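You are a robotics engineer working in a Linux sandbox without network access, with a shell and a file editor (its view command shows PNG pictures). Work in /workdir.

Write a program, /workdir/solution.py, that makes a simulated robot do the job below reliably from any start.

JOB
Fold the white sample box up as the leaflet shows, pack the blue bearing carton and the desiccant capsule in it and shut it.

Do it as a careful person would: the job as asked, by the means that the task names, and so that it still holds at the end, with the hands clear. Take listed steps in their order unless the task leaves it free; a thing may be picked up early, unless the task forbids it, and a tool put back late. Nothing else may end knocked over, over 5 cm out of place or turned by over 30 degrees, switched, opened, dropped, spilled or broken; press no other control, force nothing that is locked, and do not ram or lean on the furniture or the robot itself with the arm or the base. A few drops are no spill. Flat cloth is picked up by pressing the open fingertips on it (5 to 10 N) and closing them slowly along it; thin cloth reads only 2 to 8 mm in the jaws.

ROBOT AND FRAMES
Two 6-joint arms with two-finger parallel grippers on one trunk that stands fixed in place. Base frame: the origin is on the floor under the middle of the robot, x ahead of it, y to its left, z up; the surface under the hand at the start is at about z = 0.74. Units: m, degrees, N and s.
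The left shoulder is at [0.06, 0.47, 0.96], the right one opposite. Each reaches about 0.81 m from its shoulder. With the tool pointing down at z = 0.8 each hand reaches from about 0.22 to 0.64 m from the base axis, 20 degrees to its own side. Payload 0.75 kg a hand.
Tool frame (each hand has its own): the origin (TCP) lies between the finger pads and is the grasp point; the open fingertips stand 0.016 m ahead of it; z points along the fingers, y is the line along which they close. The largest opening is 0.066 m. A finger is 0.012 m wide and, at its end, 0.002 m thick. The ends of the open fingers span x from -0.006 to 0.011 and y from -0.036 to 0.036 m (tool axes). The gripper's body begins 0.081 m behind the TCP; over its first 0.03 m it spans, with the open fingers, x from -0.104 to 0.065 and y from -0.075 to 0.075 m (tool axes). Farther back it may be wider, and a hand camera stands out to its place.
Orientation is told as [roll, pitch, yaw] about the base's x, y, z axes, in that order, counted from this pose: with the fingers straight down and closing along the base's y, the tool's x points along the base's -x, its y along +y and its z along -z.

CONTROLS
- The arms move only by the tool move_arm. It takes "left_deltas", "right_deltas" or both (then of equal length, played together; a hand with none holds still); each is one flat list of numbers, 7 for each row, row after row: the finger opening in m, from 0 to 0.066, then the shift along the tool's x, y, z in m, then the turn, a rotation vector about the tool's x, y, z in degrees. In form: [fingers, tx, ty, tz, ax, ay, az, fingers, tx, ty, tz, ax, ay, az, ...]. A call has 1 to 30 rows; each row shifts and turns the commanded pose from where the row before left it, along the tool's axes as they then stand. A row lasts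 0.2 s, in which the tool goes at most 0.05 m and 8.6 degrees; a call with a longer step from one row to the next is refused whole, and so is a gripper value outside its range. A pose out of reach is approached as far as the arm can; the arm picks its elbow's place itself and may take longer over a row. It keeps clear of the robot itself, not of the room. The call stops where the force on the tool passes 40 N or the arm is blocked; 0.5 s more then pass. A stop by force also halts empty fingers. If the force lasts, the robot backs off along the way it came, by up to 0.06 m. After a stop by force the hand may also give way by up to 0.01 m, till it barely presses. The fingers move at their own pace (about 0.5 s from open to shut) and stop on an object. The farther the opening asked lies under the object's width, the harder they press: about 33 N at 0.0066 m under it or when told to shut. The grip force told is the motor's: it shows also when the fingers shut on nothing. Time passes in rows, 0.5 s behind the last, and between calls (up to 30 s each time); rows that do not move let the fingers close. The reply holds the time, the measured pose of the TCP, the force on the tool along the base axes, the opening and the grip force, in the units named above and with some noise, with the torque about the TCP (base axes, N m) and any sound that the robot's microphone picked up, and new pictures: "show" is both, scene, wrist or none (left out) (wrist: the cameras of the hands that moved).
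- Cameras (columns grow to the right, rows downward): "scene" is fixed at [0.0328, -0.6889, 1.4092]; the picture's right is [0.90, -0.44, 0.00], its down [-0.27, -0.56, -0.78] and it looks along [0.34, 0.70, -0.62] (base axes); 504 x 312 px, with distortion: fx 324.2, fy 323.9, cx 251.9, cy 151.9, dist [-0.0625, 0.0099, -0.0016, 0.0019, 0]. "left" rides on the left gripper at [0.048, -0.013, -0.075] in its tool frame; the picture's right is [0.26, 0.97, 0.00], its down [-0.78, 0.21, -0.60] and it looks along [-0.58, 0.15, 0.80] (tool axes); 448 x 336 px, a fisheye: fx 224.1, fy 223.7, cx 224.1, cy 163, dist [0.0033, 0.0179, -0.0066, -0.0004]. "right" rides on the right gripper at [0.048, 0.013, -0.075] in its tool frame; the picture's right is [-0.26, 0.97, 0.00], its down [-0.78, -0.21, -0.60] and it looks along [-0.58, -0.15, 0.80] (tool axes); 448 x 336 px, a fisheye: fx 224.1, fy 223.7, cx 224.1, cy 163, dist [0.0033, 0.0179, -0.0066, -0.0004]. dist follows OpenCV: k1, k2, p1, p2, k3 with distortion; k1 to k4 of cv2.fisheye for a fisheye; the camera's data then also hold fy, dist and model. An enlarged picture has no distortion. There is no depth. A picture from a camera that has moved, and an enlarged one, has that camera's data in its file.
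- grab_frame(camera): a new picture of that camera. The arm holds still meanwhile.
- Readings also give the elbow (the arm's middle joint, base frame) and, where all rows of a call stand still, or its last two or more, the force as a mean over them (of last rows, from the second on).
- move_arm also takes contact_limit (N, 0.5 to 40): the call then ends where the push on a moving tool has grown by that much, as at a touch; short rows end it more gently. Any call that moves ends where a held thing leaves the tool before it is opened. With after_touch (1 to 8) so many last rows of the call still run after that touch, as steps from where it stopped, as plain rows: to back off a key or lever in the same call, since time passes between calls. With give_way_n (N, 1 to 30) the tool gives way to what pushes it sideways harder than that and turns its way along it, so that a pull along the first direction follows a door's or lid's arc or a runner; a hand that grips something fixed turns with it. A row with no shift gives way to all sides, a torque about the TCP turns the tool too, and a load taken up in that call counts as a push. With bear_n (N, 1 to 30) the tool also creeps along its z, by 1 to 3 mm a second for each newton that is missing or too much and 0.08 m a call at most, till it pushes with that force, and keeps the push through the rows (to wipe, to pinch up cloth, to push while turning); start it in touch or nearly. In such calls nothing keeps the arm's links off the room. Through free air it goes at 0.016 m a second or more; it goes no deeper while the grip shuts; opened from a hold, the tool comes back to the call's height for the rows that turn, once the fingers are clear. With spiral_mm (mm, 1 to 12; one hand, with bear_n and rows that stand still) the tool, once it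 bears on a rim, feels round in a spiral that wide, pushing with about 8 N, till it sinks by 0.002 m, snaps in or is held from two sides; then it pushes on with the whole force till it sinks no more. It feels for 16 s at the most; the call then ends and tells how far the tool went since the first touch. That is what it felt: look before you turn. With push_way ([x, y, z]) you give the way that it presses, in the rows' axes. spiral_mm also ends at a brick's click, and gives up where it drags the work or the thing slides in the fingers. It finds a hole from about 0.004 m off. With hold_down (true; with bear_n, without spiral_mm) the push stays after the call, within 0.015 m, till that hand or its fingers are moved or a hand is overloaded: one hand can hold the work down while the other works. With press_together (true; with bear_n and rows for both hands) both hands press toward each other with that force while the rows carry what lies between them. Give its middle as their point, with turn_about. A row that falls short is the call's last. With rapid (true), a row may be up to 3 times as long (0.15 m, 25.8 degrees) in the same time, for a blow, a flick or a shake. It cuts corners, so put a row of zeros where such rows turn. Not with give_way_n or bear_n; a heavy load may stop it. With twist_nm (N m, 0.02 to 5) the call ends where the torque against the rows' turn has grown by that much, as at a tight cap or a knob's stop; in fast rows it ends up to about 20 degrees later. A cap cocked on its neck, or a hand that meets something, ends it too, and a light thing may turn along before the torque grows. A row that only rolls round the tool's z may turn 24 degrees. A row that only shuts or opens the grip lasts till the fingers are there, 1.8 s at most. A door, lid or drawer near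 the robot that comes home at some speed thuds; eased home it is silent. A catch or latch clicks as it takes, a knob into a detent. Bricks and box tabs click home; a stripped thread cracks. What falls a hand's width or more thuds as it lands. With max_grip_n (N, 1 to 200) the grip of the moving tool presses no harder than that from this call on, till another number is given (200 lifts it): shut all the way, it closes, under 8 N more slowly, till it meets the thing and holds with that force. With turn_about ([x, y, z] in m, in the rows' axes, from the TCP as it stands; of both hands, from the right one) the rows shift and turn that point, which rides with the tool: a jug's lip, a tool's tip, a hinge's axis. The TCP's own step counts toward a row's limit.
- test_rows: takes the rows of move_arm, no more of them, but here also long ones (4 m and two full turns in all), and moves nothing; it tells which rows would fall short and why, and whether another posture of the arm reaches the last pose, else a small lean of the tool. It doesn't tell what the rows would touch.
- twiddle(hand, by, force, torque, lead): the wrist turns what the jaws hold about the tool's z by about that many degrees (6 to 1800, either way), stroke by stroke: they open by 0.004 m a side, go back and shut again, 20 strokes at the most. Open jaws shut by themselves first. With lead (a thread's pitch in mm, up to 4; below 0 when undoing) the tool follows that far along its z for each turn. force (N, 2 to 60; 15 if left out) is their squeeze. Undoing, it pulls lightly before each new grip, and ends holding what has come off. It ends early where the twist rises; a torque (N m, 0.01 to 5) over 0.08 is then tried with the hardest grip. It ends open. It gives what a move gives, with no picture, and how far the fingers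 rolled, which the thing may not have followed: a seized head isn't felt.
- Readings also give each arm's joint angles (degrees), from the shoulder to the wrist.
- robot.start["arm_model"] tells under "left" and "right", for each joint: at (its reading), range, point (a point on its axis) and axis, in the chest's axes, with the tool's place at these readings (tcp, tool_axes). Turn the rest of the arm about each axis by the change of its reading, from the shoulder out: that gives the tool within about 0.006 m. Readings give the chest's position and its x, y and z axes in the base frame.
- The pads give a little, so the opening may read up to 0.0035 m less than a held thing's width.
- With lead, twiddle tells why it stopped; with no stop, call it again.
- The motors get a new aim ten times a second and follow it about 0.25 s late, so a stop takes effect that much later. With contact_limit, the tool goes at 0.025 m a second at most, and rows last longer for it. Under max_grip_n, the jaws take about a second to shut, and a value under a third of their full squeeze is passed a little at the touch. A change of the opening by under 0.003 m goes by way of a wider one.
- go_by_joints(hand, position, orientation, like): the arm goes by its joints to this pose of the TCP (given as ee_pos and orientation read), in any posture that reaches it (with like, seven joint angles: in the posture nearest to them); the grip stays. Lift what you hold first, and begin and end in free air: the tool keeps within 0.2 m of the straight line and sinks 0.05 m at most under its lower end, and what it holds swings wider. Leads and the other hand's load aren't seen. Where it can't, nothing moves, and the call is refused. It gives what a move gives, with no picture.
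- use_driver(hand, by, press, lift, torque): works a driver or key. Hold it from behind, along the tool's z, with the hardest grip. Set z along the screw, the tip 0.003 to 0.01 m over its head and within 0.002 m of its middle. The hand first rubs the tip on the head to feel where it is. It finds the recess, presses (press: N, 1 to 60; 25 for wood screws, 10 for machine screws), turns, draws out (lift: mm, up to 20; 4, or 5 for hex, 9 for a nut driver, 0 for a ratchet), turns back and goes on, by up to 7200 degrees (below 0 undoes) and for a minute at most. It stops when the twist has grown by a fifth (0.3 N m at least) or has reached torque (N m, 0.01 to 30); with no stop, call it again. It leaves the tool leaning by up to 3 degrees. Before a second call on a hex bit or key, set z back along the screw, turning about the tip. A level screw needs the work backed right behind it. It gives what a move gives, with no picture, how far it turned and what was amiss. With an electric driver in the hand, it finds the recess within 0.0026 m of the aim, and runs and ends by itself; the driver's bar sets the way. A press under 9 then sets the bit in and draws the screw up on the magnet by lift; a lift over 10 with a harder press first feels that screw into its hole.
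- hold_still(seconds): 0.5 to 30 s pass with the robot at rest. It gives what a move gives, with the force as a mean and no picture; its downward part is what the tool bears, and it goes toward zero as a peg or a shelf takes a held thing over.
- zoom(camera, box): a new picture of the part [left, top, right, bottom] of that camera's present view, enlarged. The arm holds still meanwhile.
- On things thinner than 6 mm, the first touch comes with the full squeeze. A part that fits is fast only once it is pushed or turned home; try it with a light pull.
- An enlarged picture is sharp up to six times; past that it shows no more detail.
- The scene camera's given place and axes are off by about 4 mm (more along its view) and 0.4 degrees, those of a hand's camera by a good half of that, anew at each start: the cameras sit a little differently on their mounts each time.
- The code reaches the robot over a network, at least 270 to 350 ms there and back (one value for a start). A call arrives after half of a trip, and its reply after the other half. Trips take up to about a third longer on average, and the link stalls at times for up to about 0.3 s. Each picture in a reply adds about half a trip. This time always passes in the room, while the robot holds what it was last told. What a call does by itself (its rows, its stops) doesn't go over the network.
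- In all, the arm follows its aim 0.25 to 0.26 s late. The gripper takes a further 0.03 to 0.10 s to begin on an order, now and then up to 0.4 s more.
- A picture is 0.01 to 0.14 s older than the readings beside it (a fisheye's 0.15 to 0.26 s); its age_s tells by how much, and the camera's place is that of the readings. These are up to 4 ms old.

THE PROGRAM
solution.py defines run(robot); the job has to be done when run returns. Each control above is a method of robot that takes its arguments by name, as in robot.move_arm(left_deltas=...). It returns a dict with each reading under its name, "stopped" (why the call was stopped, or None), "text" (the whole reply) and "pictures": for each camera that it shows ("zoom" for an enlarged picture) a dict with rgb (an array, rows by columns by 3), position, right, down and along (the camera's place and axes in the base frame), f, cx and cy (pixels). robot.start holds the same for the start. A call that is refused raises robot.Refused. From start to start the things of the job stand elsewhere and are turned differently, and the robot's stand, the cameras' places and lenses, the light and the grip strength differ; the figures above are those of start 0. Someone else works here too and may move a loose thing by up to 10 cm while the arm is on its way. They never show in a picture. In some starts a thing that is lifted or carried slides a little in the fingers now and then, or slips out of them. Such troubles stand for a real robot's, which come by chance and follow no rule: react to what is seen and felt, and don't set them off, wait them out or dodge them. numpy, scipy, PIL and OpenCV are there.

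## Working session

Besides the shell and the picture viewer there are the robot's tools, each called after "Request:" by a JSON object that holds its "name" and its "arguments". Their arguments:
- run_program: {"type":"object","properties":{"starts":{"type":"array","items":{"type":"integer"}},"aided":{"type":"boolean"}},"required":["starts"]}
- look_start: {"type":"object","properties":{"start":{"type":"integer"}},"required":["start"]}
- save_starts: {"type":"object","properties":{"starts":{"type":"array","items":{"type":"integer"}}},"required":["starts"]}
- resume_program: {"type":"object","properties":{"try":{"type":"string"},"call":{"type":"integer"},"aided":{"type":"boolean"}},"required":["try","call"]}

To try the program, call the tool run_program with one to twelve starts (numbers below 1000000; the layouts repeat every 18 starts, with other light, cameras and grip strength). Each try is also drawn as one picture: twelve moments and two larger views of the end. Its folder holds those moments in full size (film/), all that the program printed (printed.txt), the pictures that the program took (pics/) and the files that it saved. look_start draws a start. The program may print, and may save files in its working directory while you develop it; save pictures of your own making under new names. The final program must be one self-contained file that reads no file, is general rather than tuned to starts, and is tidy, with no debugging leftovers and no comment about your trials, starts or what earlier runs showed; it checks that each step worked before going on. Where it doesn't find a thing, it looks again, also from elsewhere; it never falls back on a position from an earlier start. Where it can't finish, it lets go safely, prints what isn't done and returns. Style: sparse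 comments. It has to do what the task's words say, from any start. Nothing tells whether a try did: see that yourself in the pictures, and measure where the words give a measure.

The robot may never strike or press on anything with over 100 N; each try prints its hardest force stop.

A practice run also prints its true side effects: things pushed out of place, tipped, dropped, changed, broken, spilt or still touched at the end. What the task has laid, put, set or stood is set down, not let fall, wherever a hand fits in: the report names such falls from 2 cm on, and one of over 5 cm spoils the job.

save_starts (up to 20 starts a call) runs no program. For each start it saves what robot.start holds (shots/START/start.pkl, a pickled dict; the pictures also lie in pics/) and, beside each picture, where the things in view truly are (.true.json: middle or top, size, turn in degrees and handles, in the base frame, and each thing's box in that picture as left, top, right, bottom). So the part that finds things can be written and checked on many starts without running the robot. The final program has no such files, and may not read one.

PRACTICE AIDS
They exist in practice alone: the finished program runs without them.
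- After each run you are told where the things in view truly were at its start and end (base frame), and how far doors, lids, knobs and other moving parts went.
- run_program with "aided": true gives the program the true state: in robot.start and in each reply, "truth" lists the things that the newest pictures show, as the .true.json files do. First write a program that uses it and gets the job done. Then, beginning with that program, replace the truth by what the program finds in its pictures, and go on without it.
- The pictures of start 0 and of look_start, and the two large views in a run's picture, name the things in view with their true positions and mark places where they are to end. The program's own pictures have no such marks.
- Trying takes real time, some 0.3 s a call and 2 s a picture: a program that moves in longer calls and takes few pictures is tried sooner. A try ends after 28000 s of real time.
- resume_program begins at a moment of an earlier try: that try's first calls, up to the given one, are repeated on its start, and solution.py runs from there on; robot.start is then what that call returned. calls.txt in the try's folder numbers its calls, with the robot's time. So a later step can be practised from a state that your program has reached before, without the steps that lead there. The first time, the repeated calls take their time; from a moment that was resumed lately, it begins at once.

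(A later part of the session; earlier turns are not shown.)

View /workdir/my/end_111_0.png

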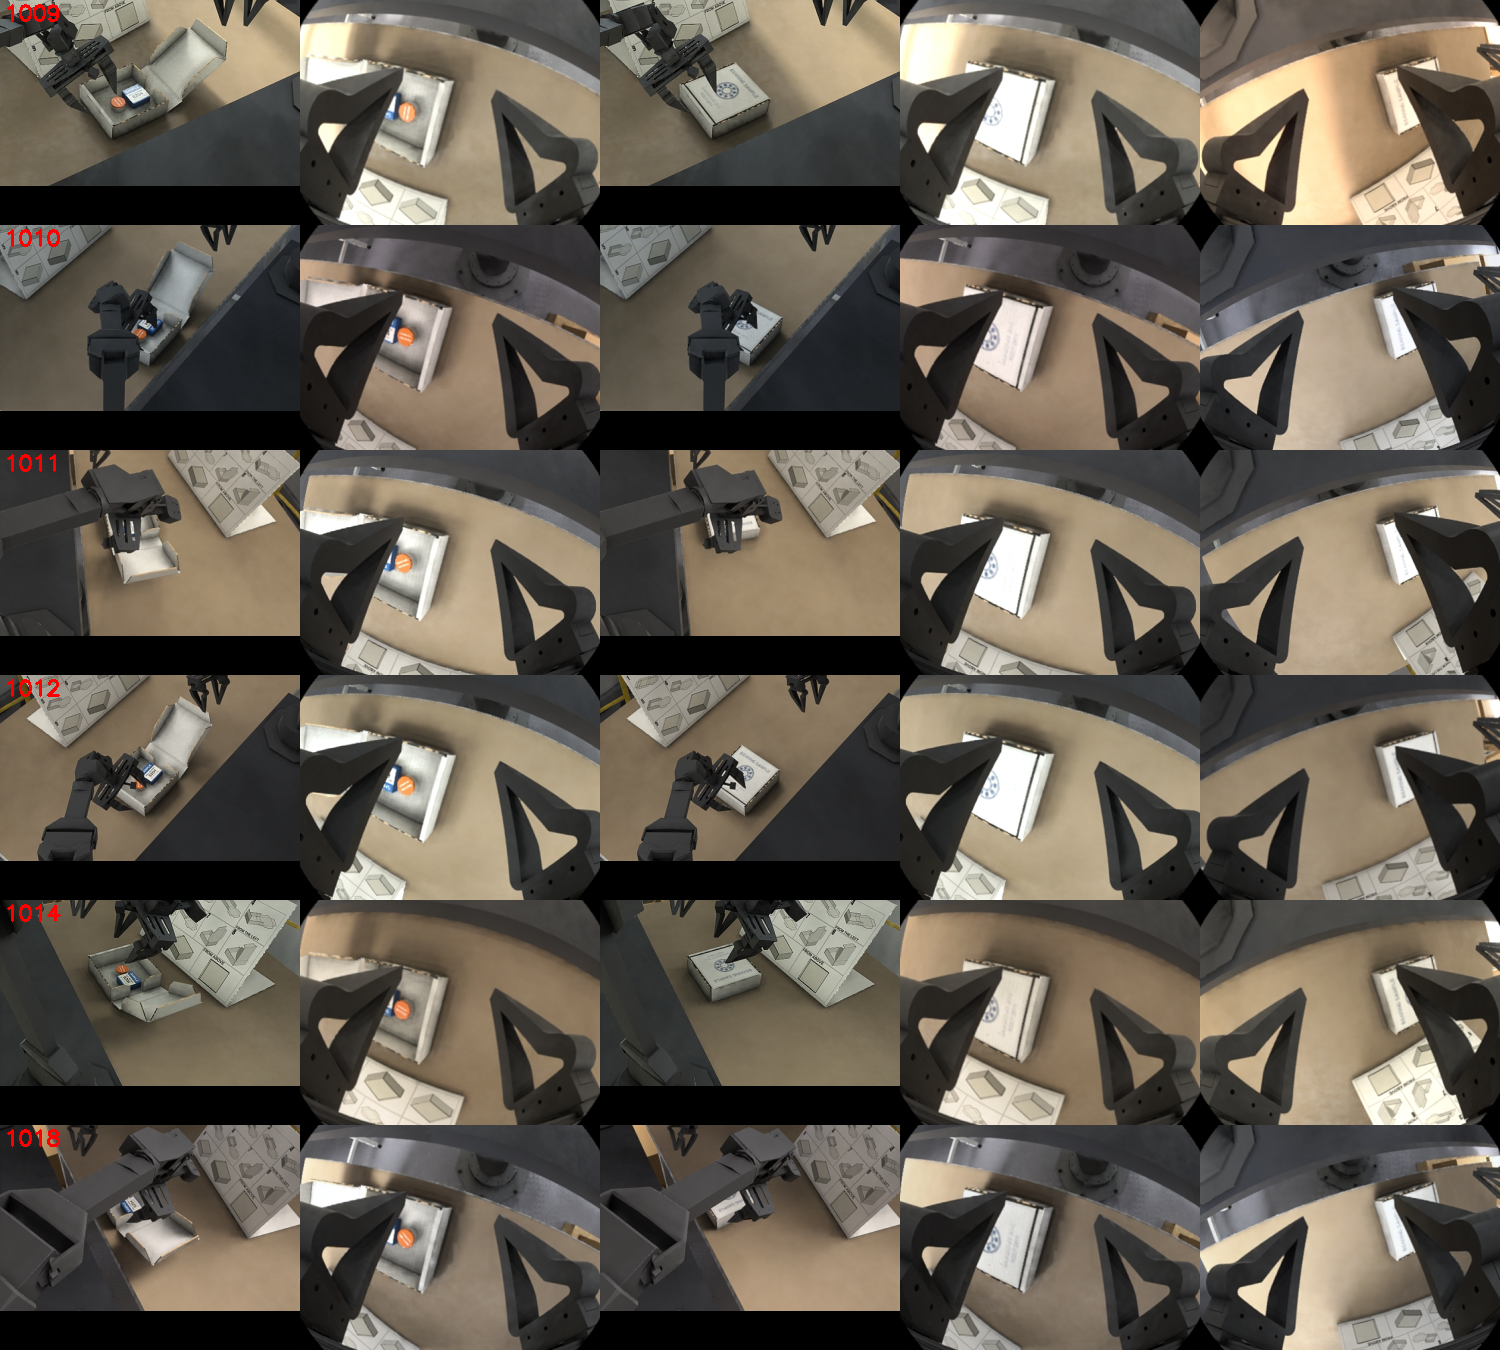

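View /workdir/my/end_111_1.png

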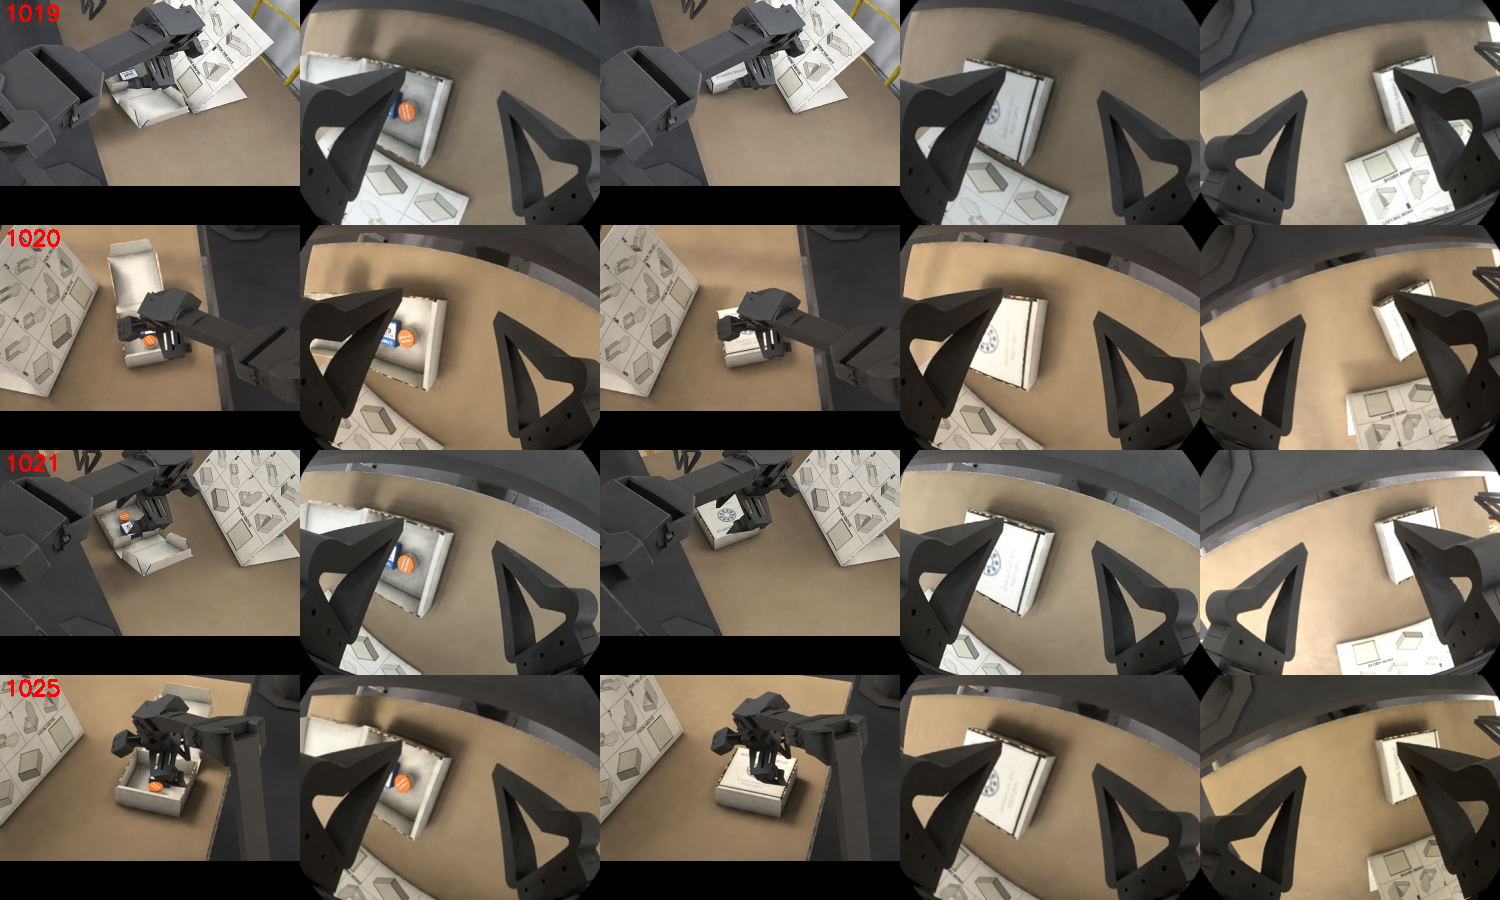

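Request:
{"name": "run_program", "arguments": {"starts": [3006,3011,3013,3014,3015,3020,3021,3022,3010,3008,3017,3012]}}

```text
start 3006: the program ran to its end; ended at 1089 s after 412 calls; force stops 0; side effects: none; picture: runs/112_start3006/film.png
truly, at the start (base frame, m): white sample box middle [0.343, -0.057, 0.741], turned 166.0 degrees; blue bearing carton middle [0.365, 0.347, 0.75], turned 60.0 degrees; white sample box inside top [0.343, -0.059, 0.743], turned 166.0 degrees; desiccant capsule middle [0.341, 0.203, 0.75], turned 69.0 degrees; white sample box right side middle [0.245, -0.033, 0.741], turned to -0.0 degrees (shut 90.0, open 0.0); white sample box right front ear middle [0.271, 0.071, 0.741], turned to -0.0 degrees (shut 90.0, open 0.0); white sample box front wall middle [0.369, 0.046, 0.741], turned to -0.0 degrees (shut 90.0, open 0.0); white sample box right back ear middle [0.22, -0.135, 0.741], turned to 0.0 degrees (shut 90.0, open 0.0); white sample box back wall middle [0.317, -0.16, 0.741], turned to -0.0 degrees (shut 90.0, open 0.0); white sample box wall top middle [0.376, 0.073, 0.741], turned to -0.0 degrees (shut 90.0, open 0.0); white sample box inner wall middle [0.383, 0.099, 0.741], turned to 0.0 degrees (shut 90.0, open 0.0); white sample box left side middle [0.441, -0.082, 0.741], turned to -0.0 degrees (shut 90.0, open 0.0); white sample box left front ear middle [0.467, 0.022, 0.741], turned to -0.0 degrees (shut 90.0, open 0.0); white sample box left back ear middle [0.415, -0.185, 0.741], turned to 0.0 degrees (shut 90.0, open 0.0); white sample box right lid wing middle [0.204, -0.239, 0.741], turned to 0.0 degrees (shut 90.0, open 0.0); white sample box lid middle [0.293, -0.258, 0.741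], turned to 0.0 degrees (shut 90.0, open 0.0)
truly, at the end (base frame, m): white sample box middle [0.357, -0.076, 0.741], turned -178.0 degrees; white sample box inside top [0.357, -0.078, 0.743], turned -178.0 degrees; white sample box right back ear middle [0.311, -0.157, 0.766], turned to 89.4 degrees (shut 90.0, open 0.0); white sample box back wall middle [0.36, -0.159, 0.766], turned to 87.4 degrees (shut 90.0, open 0.0); white sample box lid middle [0.357, -0.084, 0.79], turned to 92.7 degrees (shut 90.0, open 0.0); white sample box right lid wing middle [0.286, -0.083, 0.771], turned to 91.1 degrees (shut 90.0, open 0.0); white sample box right side middle [0.28, -0.08, 0.766], turned to 89.4 degrees (shut 90.0, open 0.0); white sample box left side middle [0.434, -0.073, 0.766], turned to 89.3 degrees (shut 90.0, open 0.0); white sample box wall top middle [0.354, 0.002, 0.791], turned to 89.8 degrees (shut 90.0, open 0.0); leaflet middle [0.604, -0.22, 0.873], turned -100.0 degrees; white sample box lid flap middle [0.354, -0.006, 0.77], turned to 86.6 degrees (shut 90.0, open 0.0); white sample box front wall middle [0.354, 0.005, 0.766], turned to 89.4 degrees (shut 90.0, open 0.0); white sample box right front ear middle [0.306, 0.0, 0.766], turned to 89.6 degrees (shut 90.0, open 0.0); white sample box inner wall middle [0.354, -0.002, 0.766], turned to 89.7 degrees (shut 90.0, open 0.0)
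truly, parts that move: white sample box right side turns from 90 (shut) to 0 (open) degrees: -0 at the start, -0.1 to 160.9 on the way, 89.4 at the end; white sample box right front ear turns from 90 (shut) to 0 (open) degrees: -0 at the start, -77.7 to 172 on the way, 89.6 at the end; white sample box front wall turns from 90 (shut) to 0 (open) degrees: -0 at the start, -0.1 to 90.8 on the way, 89.4 at the end; white sample box right back ear turns from 90 (shut) to 0 (open) degrees: 0 at the start, -77.7 to 171.9 on the way, 89.4 at the end; white sample box back wall turns from 90 (shut) to 0 (open) degrees: -0 at the start, -0 to 90.5 on the way, 87.4 at the end; white sample box wall top turns from 90 (shut) to 0 (open) degrees: -0 at the start, -0.6 to 106.6 on the way, 89.8 at the end; white sample box inner wall turns from 90 (shut) to 0 (open) degrees: 0 at the start, 0 to 109.4 on the way, 89.7 at the end; white sample box left side turns from 90 (shut) to 0 (open) degrees: -0 at the start, -0.1 to 150.6 on the way, 89.3 at the end
trying to crease the far side: the finger slips over the edge
trying to fold the near back ear: the right hand fell short
The box is folded, packed and shut.

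start 3011: the program ran to its end; ended at 1189 s after 458 calls; force stops 0; side effects: none; picture: runs/112_start3011/film.png
truly, at the start (base frame, m): white sample box middle [0.361, -0.112, 0.741], turned 150.0 degrees; blue bearing carton middle [0.315, 0.097, 0.75], turned -123.0 degrees; white sample box inside top [0.36, -0.113, 0.743], turned 150.0 degrees; desiccant capsule middle [0.471, 0.118, 0.75], turned 140.0 degrees; white sample box back wall middle [0.308, -0.204, 0.741], turned to -0.0 degrees (shut 90.0, open 0.0); white sample box right side middle [0.273, -0.061, 0.741], turned to -0.0 degrees (shut 90.0, open 0.0); white sample box right back ear middle [0.22, -0.153, 0.741], turned to 0.0 degrees (shut 90.0, open 0.0); white sample box right front ear middle [0.326, 0.032, 0.741], turned to -0.0 degrees (shut 90.0, open 0.0); white sample box left side middle [0.448, -0.162, 0.741], turned to -0.0 degrees (shut 90.0, open 0.0); white sample box front wall middle [0.413, -0.019, 0.741], turned to -0.0 degrees (shut 90.0, open 0.0); white sample box left back ear middle [0.396, -0.254, 0.741], turned to 0.0 degrees (shut 90.0, open 0.0); white sample box wall top middle [0.427, 0.005, 0.741], turned to -0.0 degrees (shut 90.0, open 0.0); white sample box inner wall middle [0.441, 0.029, 0.741], turned to 0.0 degrees (shut 90.0, open 0.0); white sample box lid middle [0.258, -0.292, 0.741], turned to 0.0 degrees (shut 90.0, open 0.0); white sample box left front ear middle [0.502, -0.069, 0.741], turned to -0.0 degrees (shut 90.0, open 0.0); white sample box right lid wing middle [0.177, -0.249, 0.741], turned to 0.0 degrees (shut 90.0, open 0.0)
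truly, at the end (base frame, m): white sample box middle [0.358, -0.075, 0.741], turned -179.0 degrees; white sample box inside top [0.358, -0.076, 0.743], turned -179.0 degrees; white sample box back wall middle [0.36, -0.157, 0.766], turned to 87.4 degrees (shut 90.0, open 0.0); white sample box lid middle [0.359, -0.082, 0.79], turned to 92.7 degrees (shut 90.0, open 0.0); white sample box right lid wing middle [0.287, -0.08, 0.771], turned to 91.6 degrees (shut 90.0, open 0.0); white sample box right side middle [0.282, -0.076, 0.766], turned to 89.2 degrees (shut 90.0, open 0.0); white sample box left side middle [0.435, -0.073, 0.766], turned to 89.2 degrees (shut 90.0, open 0.0); white sample box wall top middle [0.357, 0.004, 0.791], turned to 87.2 degrees (shut 90.0, open 0.0); white sample box lid flap middle [0.357, -0.004, 0.77], turned to 86.9 degrees (shut 90.0, open 0.0); white sample box right front ear middle [0.309, 0.003, 0.766], turned to 89.6 degrees (shut 90.0, open 0.0); white sample box front wall middle [0.357, 0.007, 0.766], turned to 89.4 degrees (shut 90.0, open 0.0); white sample box inner wall middle [0.357, 0.0, 0.767], turned to 92.0 degrees (shut 90.0, open 0.0); leaflet middle [0.723, -0.201, 0.873], turned -89.0 degrees
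truly, parts that move: white sample box back wall turns from 90 (shut) to 0 (open) degrees: -0 at the start, -0.3 to 90.5 on the way, 87.4 at the end; white sample box right side turns from 90 (shut) to 0 (open) degrees: -0 at the start, -0 to 159.3 on the way, 89.2 at the end; white sample box right back ear turns from 90 (shut) to 0 (open) degrees: 0 at the start, -70.3 to 169.2 on the way, 89.4 at the end; white sample box right front ear turns from 90 (shut) to 0 (open) degrees: -0 at the start, -70.3 to 171.4 on the way, 89.6 at the end; white sample box left side turns from 90 (shut) to 0 (open) degrees: -0 at the start, -0.1 to 149.7 on the way, 89.2 at the end; white sample box front wall turns from 90 (shut) to 0 (open) degrees: -0 at the start, -0.1 to 90.6 on the way, 89.4 at the end; white sample box left back ear turns from 90 (shut) to 0 (open) degrees: 0 at the start, -37.3 to 169.7 on the way, 89.4 at the end; white sample box wall top turns from 90 (shut) to 0 (open) degrees: -0 at the start, -0.5 to 104.3 on the way, 87.2 at the end
The box is folded, packed and shut.

start 3013: the program ran to its end; ended at 1023 s after 384 calls; force stops 0; side effects: none; picture: runs/112_start3013/film.png
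truly, at the start (base frame, m): white sample box middle [0.332, -0.121, 0.741], turned 169.0 degrees; blue bearing carton middle [0.445, 0.132, 0.75], turned 4.0 degrees; white sample box inside top [0.332, -0.123, 0.743], turned 169.0 degrees; desiccant capsule middle [0.42, 0.204, 0.75], turned 108.0 degrees; white sample box right side middle [0.233, -0.102, 0.741], turned to -0.0 degrees (shut 90.0, open 0.0); white sample box right front ear middle [0.254, 0.003, 0.741], turned to -0.0 degrees (shut 90.0, open 0.0); white sample box front wall middle [0.353, -0.017, 0.741], turned to -0.0 degrees (shut 90.0, open 0.0); white sample box inner wall middle [0.363, 0.037, 0.741], turned to 0.0 degrees (shut 90.0, open 0.0); white sample box wall top middle [0.358, 0.01, 0.741], turned to -0.0 degrees (shut 90.0, open 0.0); white sample box right back ear middle [0.213, -0.206, 0.741], turned to 0.0 degrees (shut 90.0, open 0.0); white sample box back wall middle [0.312, -0.226, 0.741], turned to -0.0 degrees (shut 90.0, open 0.0); white sample box left side middle [0.432, -0.141, 0.741], turned to -0.0 degrees (shut 90.0, open 0.0); white sample box left front ear middle [0.452, -0.035, 0.741], turned to -0.0 degrees (shut 90.0, open 0.0); white sample box left back ear middle [0.411, -0.244, 0.741], turned to 0.0 degrees (shut 90.0, open 0.0); white sample box right lid wing middle [0.203, -0.31, 0.741], turned to 0.0 degrees (shut 90.0, open 0.0); white sample box lid middle [0.293, -0.325, 0.741], turned to 0.0 degrees (shut 90.0, open 0.0)
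truly, at the end (base frame, m): white sample box middle [0.358, -0.07, 0.741], turned -176.0 degrees; white sample box inside top [0.358, -0.072, 0.743], turned -176.0 degrees; white sample box right back ear middle [0.314, -0.152, 0.766], turned to 89.4 degrees (shut 90.0, open 0.0); white sample box back wall middle [0.363, -0.153, 0.766], turned to 87.4 degrees (shut 90.0, open 0.0); white sample box lid middle [0.358, -0.078, 0.79], turned to 92.8 degrees (shut 90.0, open 0.0); white sample box right lid wing middle [0.287, -0.079, 0.771], turned to 91.3 degrees (shut 90.0, open 0.0); white sample box right side middle [0.281, -0.075, 0.766], turned to 89.4 degrees (shut 90.0, open 0.0); white sample box left side middle [0.435, -0.066, 0.766], turned to 89.4 degrees (shut 90.0, open 0.0); white sample box wall top middle [0.353, 0.008, 0.79], turned to 90.7 degrees (shut 90.0, open 0.0); white sample box lid flap middle [0.353, 0.0, 0.77], turned to 86.8 degrees (shut 90.0, open 0.0); white sample box right front ear middle [0.306, 0.005, 0.766], turned to 89.6 degrees (shut 90.0, open 0.0); white sample box inner wall middle [0.353, 0.004, 0.766], turned to 88.5 degrees (shut 90.0, open 0.0); white sample box front wall middle [0.353, 0.011, 0.766], turned to 89.4 degrees (shut 90.0, open 0.0)
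truly, parts that move: white sample box right side turns from 90 (shut) to 0 (open) degrees: -0 at the start, -0.1 to 160.3 on the way, 89.4 at the end; white sample box right front ear turns from 90 (shut) to 0 (open) degrees: -0 at the start, -74.6 to 172 on the way, 89.6 at the end; white sample box front wall turns from 90 (shut) to 0 (open) degrees: -0 at the start, -0.2 to 91.3 on the way, 89.4 at the end; white sample box inner wall turns from 90 (shut) to 0 (open) degrees: 0 at the start, 0 to 109 on the way, 88.5 at the end; white sample box wall top turns from 90 (shut) to 0 (open) degrees: -0 at the start, -0.5 to 107.1 on the way, 90.7 at the end; white sample box right back ear turns from 90 (shut) to 0 (open) degrees: 0 at the start, -74.6 to 170.6 on the way, 89.4 at the end; white sample box back wall turns from 90 (shut) to 0 (open) degrees: -0 at the start, -0 to 90.5 on the way, 87.4 at the end; white sample box left side turns from 90 (shut) to 0 (open) degrees: -0 at the start, -0 to 148.2 on the way, 89.4 at the end
The box is folded, packed and shut.

start 3014: the program ran to its end; ended at 1006 s after 386 calls; force stops 0; side effects: none; picture: runs/112_start3014/film.png
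truly, at the start (base frame, m): white sample box middle [0.344, -0.081, 0.741], turned 176.0 degrees; blue bearing carton middle [0.422, 0.155, 0.75], turned -72.0 degrees; white sample box inside top [0.344, -0.082, 0.743], turned 176.0 degrees; desiccant capsule middle [0.478, 0.235, 0.75], turned 71.0 degrees; white sample box back wall middle [0.338, -0.187, 0.741], turned to -0.0 degrees (shut 90.0, open 0.0); white sample box right side middle [0.243, -0.074, 0.741], turned to -0.0 degrees (shut 90.0, open 0.0); white sample box right back ear middle [0.237, -0.18, 0.741], turned to 0.0 degrees (shut 90.0, open 0.0); white sample box left side middle [0.445, -0.087, 0.741], turned to -0.0 degrees (shut 90.0, open 0.0); white sample box left back ear middle [0.438, -0.193, 0.741], turned to 0.0 degrees (shut 90.0, open 0.0); white sample box front wall middle [0.351, 0.025, 0.741], turned to -0.0 degrees (shut 90.0, open 0.0); white sample box lid middle [0.331, -0.288, 0.741], turned to 0.0 degrees (shut 90.0, open 0.0); white sample box right front ear middle [0.25, 0.033, 0.741], turned to -0.0 degrees (shut 90.0, open 0.0); white sample box wall top middle [0.353, 0.053, 0.741], turned to -0.0 degrees (shut 90.0, open 0.0); white sample box left front ear middle [0.452, 0.02, 0.741], turned to -0.0 degrees (shut 90.0, open 0.0); white sample box right lid wing middle [0.24, -0.285, 0.741], turned to 0.0 degrees (shut 90.0, open 0.0); white sample box left lid wing middle [0.422, -0.297, 0.741], turned to 0.0 degrees (shut 90.0, open 0.0)
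truly, at the end (base frame, m): white sample box middle [0.361, -0.071, 0.741], turned -176.0 degrees; white sample box inside top [0.361, -0.073, 0.743], turned -176.0 degrees; white sample box right back ear middle [0.317, -0.153, 0.766], turned to 89.5 degrees (shut 90.0, open 0.0); white sample box back wall middle [0.367, -0.154, 0.766], turned to 87.4 degrees (shut 90.0, open 0.0); white sample box lid middle [0.362, -0.078, 0.79], turned to 92.8 degrees (shut 90.0, open 0.0); white sample box right lid wing middle [0.289, -0.08, 0.771], turned to 88.3 degrees (shut 90.0, open 0.0); white sample box right side middle [0.285, -0.076, 0.766], turned to 89.3 degrees (shut 90.0, open 0.0); white sample box left side middle [0.438, -0.066, 0.766], turned to 89.3 degrees (shut 90.0, open 0.0); white sample box wall top middle [0.356, 0.007, 0.791], turned to 87.8 degrees (shut 90.0, open 0.0); white sample box front wall middle [0.356, 0.01, 0.766], turned to 89.4 degrees (shut 90.0, open 0.0); white sample box right front ear middle [0.308, 0.004, 0.766], turned to 89.6 degrees (shut 90.0, open 0.0); white sample box lid flap middle [0.356, -0.001, 0.77], turned to 86.9 degrees (shut 90.0, open 0.0); white sample box inner wall middle [0.356, 0.003, 0.767], turned to 91.4 degrees (shut 90.0, open 0.0); leaflet middle [0.675, -0.147, 0.873], turned -78.0 degrees
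truly, parts that move: white sample box back wall turns from 90 (shut) to 0 (open) degrees: -0 at the start, -0 to 90.5 on the way, 87.4 at the end; white sample box right side turns from 90 (shut) to 0 (open) degrees: -0 at the start, -0.1 to 154.9 on the way, 89.3 at the end; white sample box right back ear turns from 90 (shut) to 0 (open) degrees: 0 at the start, -54.6 to 171.3 on the way, 89.5 at the end; white sample box left side turns from 90 (shut) to 0 (open) degrees: -0 at the start, -0 to 149.9 on the way, 89.3 at the end; white sample box left back ear turns from 90 (shut) to 0 (open) degrees: 0 at the start, -37.7 to 169.5 on the way, 89.4 at the end; white sample box front wall turns from 90 (shut) to 0 (open) degrees: -0 at the start, -0.1 to 90.6 on the way, 89.4 at the end; white sample box lid turns from 90 (shut) to 0 (open) degrees: 0 at the start, -0.3 to 92.8 on the way, 92.8 at the end; white sample box right front ear turns from 90 (shut) to 0 (open) degrees: -0 at the start, -54.6 to 170.5 on the way, 89.6 at the end
trying to pack the carton: the carton is not where it was
The box is folded, packed and shut.

start 3015: the program ran to its end; ended at 1180 s after 457 calls; force stops 3, the hardest at 61 N; side effects: none; picture: runs/112_start3015/film.png
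truly, at the start (base frame, m): white sample box middle [0.366, -0.135, 0.741], turned 160.0 degrees; blue bearing carton middle [0.373, 0.156, 0.75], turned 111.0 degrees; white sample box inside top [0.365, -0.137, 0.743], turned 160.0 degrees; desiccant capsule middle [0.474, 0.181, 0.75], turned -137.0 degrees; white sample box right side middle [0.271, -0.1, 0.741], turned to -0.0 degrees (shut 90.0, open 0.0); white sample box back wall middle [0.329, -0.235, 0.741], turned to -0.0 degrees (shut 90.0, open 0.0); white sample box right back ear middle [0.235, -0.2, 0.741], turned to 0.0 degrees (shut 90.0, open 0.0); white sample box front wall middle [0.402, -0.035, 0.741], turned to -0.0 degrees (shut 90.0, open 0.0); white sample box left side middle [0.461, -0.17, 0.741], turned to -0.0 degrees (shut 90.0, open 0.0); white sample box right front ear middle [0.308, 0.0, 0.741], turned to -0.0 degrees (shut 90.0, open 0.0); white sample box wall top middle [0.412, -0.009, 0.741], turned to -0.0 degrees (shut 90.0, open 0.0); white sample box inner wall middle [0.421, 0.017, 0.741], turned to 0.0 degrees (shut 90.0, open 0.0); white sample box left back ear middle [0.424, -0.269, 0.741], turned to 0.0 degrees (shut 90.0, open 0.0); white sample box left front ear middle [0.498, -0.069, 0.741], turned to -0.0 degrees (shut 90.0, open 0.0); white sample box lid middle [0.295, -0.33, 0.741], turned to 0.0 degrees (shut 90.0, open 0.0); white sample box right lid wing middle [0.208, -0.302, 0.741], turned to 0.0 degrees (shut 90.0, open 0.0)
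truly, at the end (base frame, m): white sample box middle [0.357, -0.076, 0.741], turned 179.0 degrees; blue bearing carton middle [0.546, 0.228, 0.75], turned 90.0 degrees; white sample box inside top [0.357, -0.078, 0.743], turned 179.0 degrees; desiccant capsule middle [0.474, 0.181, 0.75], turned -137.0 degrees; white sample box right lid wing middle [0.276, -0.282, 0.778], turned to 66.5 degrees (shut 90.0, open 0.0); white sample box lid middle [0.355, -0.282, 0.76], turned to 3.9 degrees (shut 90.0, open 0.0); white sample box lid flap middle [0.354, -0.377, 0.776], turned to -2.4 degrees (shut 90.0, open 0.0); white sample box left lid wing middle [0.429, -0.283, 0.779], turned to 85.3 degrees (shut 90.0, open 0.0); white sample box right back ear middle [0.307, -0.154, 0.766], turned to 89.3 degrees (shut 90.0, open 0.0); white sample box back wall middle [0.356, -0.183, 0.744], turned to 6.1 degrees (shut 90.0, open 0.0); white sample box left back ear middle [0.406, -0.157, 0.766], turned to 85.7 degrees (shut 90.0, open 0.0); white sample box right side middle [0.281, -0.076, 0.766], turned to 89.0 degrees (shut 90.0, open 0.0); white sample box left side middle [0.434, -0.077, 0.766], turned to 89.0 degrees (shut 90.0, open 0.0); white sample box wall top middle [0.358, 0.002, 0.791], turned to 85.4 degrees (shut 90.0, open 0.0); white sample box right front ear middle [0.311, 0.003, 0.767], turned to 89.6 degrees (shut 90.0, open 0.0); white sample box front wall middle [0.358, 0.005, 0.766], turned to 89.4 degrees (shut 90.0, open 0.0)
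truly, parts that move: white sample box right side turns from 90 (shut) to 0 (open) degrees: -0 at the start, -0.1 to 157.6 on the way, 89 at the end; white sample box back wall turns from 90 (shut) to 0 (open) degrees: -0 at the start, -0.1 to 79.7 on the way, 6.1 at the end; white sample box right back ear turns from 90 (shut) to 0 (open) degrees: 0 at the start, -63.6 to 171.5 on the way, 89.3 at the end; white sample box front wall turns from 90 (shut) to 0 (open) degrees: -0 at the start, -0.1 to 90.4 on the way, 89.4 at the end; white sample box left side turns from 90 (shut) to 0 (open) degrees: -0 at the start, -0.1 to 148.8 on the way, 89 at the end; white sample box right front ear turns from 90 (shut) to 0 (open) degrees: -0 at the start, -63.7 to 172 on the way, 89.6 at the end; white sample box wall top turns from 90 (shut) to 0 (open) degrees: -0 at the start, -0.5 to 100.9 on the way, 85.4 at the end; white sample box inner wall turns from 90 (shut) to 0 (open) degrees: 0 at the start, 0 to 109.5 on the way, 93.7 at the end
trying to fold the near wing in: stopped in row 17 (right hand): the force on the tool passed its limit at 44 N (the readings are from after the stop); the commanded pose is now the measured one
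trying to fold the near wing in: stopped in row 17 (right hand): the force on the tool passed its limit at 61 N (the readings are from after the stop); the commanded pose is now the measured one
trying to fold the near wing in: stopped in row 17 (right hand): the force on the tool passed its limit at 43 N (the readings are from after the stop); the commanded pose is now the measured one
Could not fold the near wing in. Not done: fold the lid's wings and flap; pack the carton and the capsule; shut the box.

start 3020: the program ran to its end; ended at 1122 s after 439 calls; force stops 0; side effects: none; picture: runs/112_start3020/film.png
truly, at the start (base frame, m): white sample box middle [0.38, -0.131, 0.741], turned 150.0 degrees; blue bearing carton middle [0.344, 0.221, 0.75], turned -110.0 degrees; white sample box inside top [0.379, -0.132, 0.743], turned 150.0 degrees; desiccant capsule middle [0.368, 0.104, 0.75], turned -147.0 degrees; white sample box right side middle [0.293, -0.08, 0.741], turned to -0.0 degrees (shut 90.0, open 0.0); white sample box back wall middle [0.326, -0.223, 0.741], turned to -0.0 degrees (shut 90.0, open 0.0); white sample box right back ear middle [0.239, -0.171, 0.741], turned to 0.0 degrees (shut 90.0, open 0.0); white sample box front wall middle [0.434, -0.039, 0.741], turned to -0.0 degrees (shut 90.0, open 0.0); white sample box right front ear middle [0.347, 0.013, 0.741], turned to -0.0 degrees (shut 90.0, open 0.0); white sample box left side middle [0.467, -0.182, 0.741], turned to -0.0 degrees (shut 90.0, open 0.0); white sample box wall top middle [0.448, -0.015, 0.741], turned to -0.0 degrees (shut 90.0, open 0.0); white sample box left back ear middle [0.414, -0.273, 0.741], turned to 0.0 degrees (shut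 90.0, open 0.0); white sample box inner wall middle [0.462, 0.009, 0.741], turned to -0.0 degrees (shut 90.0, open 0.0); white sample box left front ear middle [0.522, -0.089, 0.741], turned to -0.0 degrees (shut 90.0, open 0.0); white sample box lid middle [0.275, -0.31, 0.741], turned to -0.0 degrees (shut 90.0, open 0.0); white sample box right lid wing middle [0.195, -0.266, 0.741], turned to 0.0 degrees (shut 90.0, open 0.0)
truly, at the end (base frame, m): white sample box middle [0.362, -0.077, 0.741], turned -179.0 degrees; white sample box inside top [0.363, -0.079, 0.743], turned -179.0 degrees; white sample box right back ear middle [0.315, -0.156, 0.766], turned to 89.4 degrees (shut 90.0, open 0.0); white sample box back wall middle [0.364, -0.16, 0.766], turned to 87.4 degrees (shut 90.0, open 0.0); white sample box lid middle [0.363, -0.084, 0.79], turned to 92.8 degrees (shut 90.0, open 0.0); white sample box right lid wing middle [0.29, -0.083, 0.771], turned to 88.3 degrees (shut 90.0, open 0.0); white sample box right side middle [0.286, -0.079, 0.766], turned to 89.3 degrees (shut 90.0, open 0.0); white sample box left side middle [0.439, -0.075, 0.766], turned to 89.3 degrees (shut 90.0, open 0.0); white sample box wall top middle [0.361, 0.002, 0.791], turned to 89.0 degrees (shut 90.0, open 0.0); white sample box lid flap middle [0.361, -0.007, 0.77], turned to 86.9 degrees (shut 90.0, open 0.0); white sample box right front ear middle [0.313, 0.0, 0.766], turned to 89.6 degrees (shut 90.0, open 0.0); white sample box inner wall middle [0.361, -0.002, 0.766], turned to 90.2 degrees (shut 90.0, open 0.0); white sample box front wall middle [0.361, 0.005, 0.766], turned to 89.4 degrees (shut 90.0, open 0.0)
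truly, parts that move: white sample box right side turns from 90 (shut) to 0 (open) degrees: -0 at the start, -0 to 159.3 on the way, 89.3 at the end; white sample box back wall turns from 90 (shut) to 0 (open) degrees: -0 at the start, -0 to 90.5 on the way, 87.4 at the end; white sample box right back ear turns from 90 (shut) to 0 (open) degrees: 0 at the start, -69.6 to 171.2 on the way, 89.4 at the end; white sample box front wall turns from 90 (shut) to 0 (open) degrees: -0 at the start, -0.1 to 91 on the way, 89.4 at the end; white sample box right front ear turns from 90 (shut) to 0 (open) degrees: -0 at the start, -69.6 to 172 on the way, 89.6 at the end; white sample box left side turns from 90 (shut) to 0 (open) degrees: -0 at the start, -0 to 148 on the way, 89.3 at the end; white sample box wall top turns from 90 (shut) to 0 (open) degrees: -0 at the start, -0.5 to 97.7 on the way, 89 at the end; white sample box left back ear turns from 90 (shut) to 0 (open) degrees: 0 at the start, -30.7 to 164.9 on the way, 89.4 at the end
The box is folded, packed and shut.

start 3021: the program ran to its end; ended at 1081 s after 413 calls; force stops 0; side effects: none; picture: runs/112_start3021/film.png
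truly, at the start (base frame, m): white sample box middle [0.328, -0.04, 0.741], turned 143.0 degrees; blue bearing carton middle [0.45, 0.221, 0.75], turned 174.0 degrees; white sample box inside top [0.327, -0.042, 0.743], turned 143.0 degrees; desiccant capsule middle [0.543, 0.084, 0.75], turned -35.0 degrees; white sample box right front ear middle [0.312, 0.106, 0.741], turned to -0.0 degrees (shut 90.0, open 0.0); white sample box inner wall middle [0.425, 0.089, 0.741], turned to -0.0 degrees (shut 90.0, open 0.0); white sample box wall top middle [0.409, 0.067, 0.741], turned to -0.0 degrees (shut 90.0, open 0.0); white sample box front wall middle [0.392, 0.044, 0.741], turned to -0.0 degrees (shut 90.0, open 0.0); white sample box left side middle [0.408, -0.101, 0.741], turned to -0.0 degrees (shut 90.0, open 0.0); white sample box back wall middle [0.264, -0.125, 0.741], turned to -0.0 degrees (shut 90.0, open 0.0); white sample box left back ear middle [0.344, -0.186, 0.741], turned to 0.0 degrees (shut 90.0, open 0.0); white sample box right side middle [0.247, 0.021, 0.741], turned to 0.0 degrees (shut 90.0, open 0.0); white sample box left front ear middle [0.473, -0.016, 0.741], turned to -0.0 degrees (shut 90.0, open 0.0); white sample box right back ear middle [0.183, -0.064, 0.741], turned to 0.0 degrees (shut 90.0, open 0.0); white sample box lid middle [0.203, -0.206, 0.741], turned to -0.0 degrees (shut 90.0, open 0.0); white sample box left lid wing middle [0.273, -0.263, 0.741], turned to 0.0 degrees (shut 90.0, open 0.0)
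truly, at the end (base frame, m): white sample box middle [0.347, -0.079, 0.741], turned 176.0 degrees; white sample box inside top [0.347, -0.081, 0.743], turned 176.0 degrees; white sample box back wall middle [0.342, -0.162, 0.766], turned to 87.5 degrees (shut 90.0, open 0.0); white sample box right back ear middle [0.293, -0.154, 0.766], turned to 89.4 degrees (shut 90.0, open 0.0); white sample box lid middle [0.347, -0.086, 0.79], turned to 92.6 degrees (shut 90.0, open 0.0); white sample box right lid wing middle [0.277, -0.078, 0.772], turned to 95.8 degrees (shut 90.0, open 0.0); white sample box right side middle [0.271, -0.074, 0.766], turned to 89.2 degrees (shut 90.0, open 0.0); white sample box left side middle [0.424, -0.085, 0.766], turned to 89.2 degrees (shut 90.0, open 0.0); white sample box wall top middle [0.353, -0.001, 0.791], turned to 89.3 degrees (shut 90.0, open 0.0); white sample box lid flap middle [0.352, -0.009, 0.77], turned to 87.0 degrees (shut 90.0, open 0.0); white sample box inner wall middle [0.353, -0.005, 0.766], turned to 89.9 degrees (shut 90.0, open 0.0); white sample box right front ear middle [0.305, 0.002, 0.766], turned to 89.6 degrees (shut 90.0, open 0.0); white sample box front wall middle [0.353, 0.002, 0.766], turned to 89.4 degrees (shut 90.0, open 0.0); leaflet middle [0.652, -0.201, 0.873], turned -98.0 degrees
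truly, parts that move: white sample box right front ear turns from 90 (shut) to 0 (open) degrees: -0 at the start, -53.4 to 172 on the way, 89.6 at the end; white sample box inner wall turns from 90 (shut) to 0 (open) degrees: -0 at the start, -0 to 109.3 on the way, 89.9 at the end; white sample box wall top turns from 90 (shut) to 0 (open) degrees: -0 at the start, -0.5 to 97.6 on the way, 89.3 at the end; white sample box front wall turns from 90 (shut) to 0 (open) degrees: -0 at the start, -0.2 to 91.9 on the way, 89.4 at the end; white sample box left side turns from 90 (shut) to 0 (open) degrees: -0 at the start, -0 to 149.7 on the way, 89.2 at the end; white sample box back wall turns from 90 (shut) to 0 (open) degrees: -0 at the start, -0 to 90.5 on the way, 87.5 at the end; white sample box left back ear turns from 90 (shut) to 0 (open) degrees: 0 at the start, -37 to 168.4 on the way, 89.4 at the end; white sample box right side turns from 90 (shut) to 0 (open) degrees: 0 at the start, -0.1 to 154.6 on the way, 89.2 at the end
The box is folded, packed and shut.

start 3022: the program ran to its end; ended at 1159 s after 438 calls; force stops 0; side effects: none; picture: runs/112_start3022/film.png
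truly, at the start (base frame, m): white sample box middle [0.397, -0.188, 0.741], turned 164.0 degrees; blue bearing carton middle [0.284, 0.148, 0.75], turned 122.0 degrees; white sample box inside top [0.397, -0.189, 0.743], turned 164.0 degrees; desiccant capsule middle [0.231, 0.255, 0.75], turned -20.0 degrees; white sample box right side middle [0.3, -0.159, 0.741], turned to -0.0 degrees (shut 90.0, open 0.0); white sample box right front ear middle [0.33, -0.056, 0.741], turned to -0.0 degrees (shut 90.0, open 0.0); white sample box front wall middle [0.427, -0.086, 0.741], turned to -0.0 degrees (shut 90.0, open 0.0); white sample box right back ear middle [0.271, -0.261, 0.741], turned to 0.0 degrees (shut 90.0, open 0.0); white sample box wall top middle [0.435, -0.059, 0.741], turned to -0.0 degrees (shut 90.0, open 0.0); white sample box back wall middle [0.368, -0.29, 0.741], turned to -0.0 degrees (shut 90.0, open 0.0); white sample box inner wall middle [0.442, -0.032, 0.741], turned to 0.0 degrees (shut 90.0, open 0.0); white sample box left side middle [0.494, -0.216, 0.741], turned to -0.0 degrees (shut 90.0, open 0.0); white sample box left front ear middle [0.524, -0.113, 0.741], turned to -0.0 degrees (shut 90.0, open 0.0); white sample box left back ear middle [0.465, -0.317, 0.741], turned to 0.0 degrees (shut 90.0, open 0.0); white sample box right lid wing middle [0.251, -0.364, 0.741], turned to 0.0 degrees (shut 90.0, open 0.0); white sample box lid middle [0.339, -0.387, 0.741], turned to 0.0 degrees (shut 90.0, open 0.0)
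truly, at the end (base frame, m): white sample box middle [0.35, -0.078, 0.741], turned 177.0 degrees; white sample box inside top [0.35, -0.079, 0.743], turned 177.0 degrees; white sample box back wall middle [0.346, -0.16, 0.766], turned to 87.4 degrees (shut 90.0, open 0.0); white sample box right back ear middle [0.297, -0.153, 0.766], turned to 89.5 degrees (shut 90.0, open 0.0); white sample box lid middle [0.35, -0.085, 0.791], turned to 92.5 degrees (shut 90.0, open 0.0); white sample box right lid wing middle [0.278, -0.078, 0.772], turned to 91.9 degrees (shut 90.0, open 0.0); white sample box right side middle [0.273, -0.074, 0.766], turned to 89.2 degrees (shut 90.0, open 0.0); white sample box left side middle [0.427, -0.082, 0.766], turned to 89.2 degrees (shut 90.0, open 0.0); white sample box wall top middle [0.354, 0.001, 0.791], turned to 89.5 degrees (shut 90.0, open 0.0); white sample box lid flap middle [0.354, -0.008, 0.771], turned to 87.1 degrees (shut 90.0, open 0.0); white sample box inner wall middle [0.354, -0.003, 0.766], turned to 89.7 degrees (shut 90.0, open 0.0); white sample box right front ear middle [0.307, 0.003, 0.766], turned to 89.6 degrees (shut 90.0, open 0.0); white sample box front wall middle [0.354, 0.004, 0.766], turned to 89.4 degrees (shut 90.0, open 0.0)
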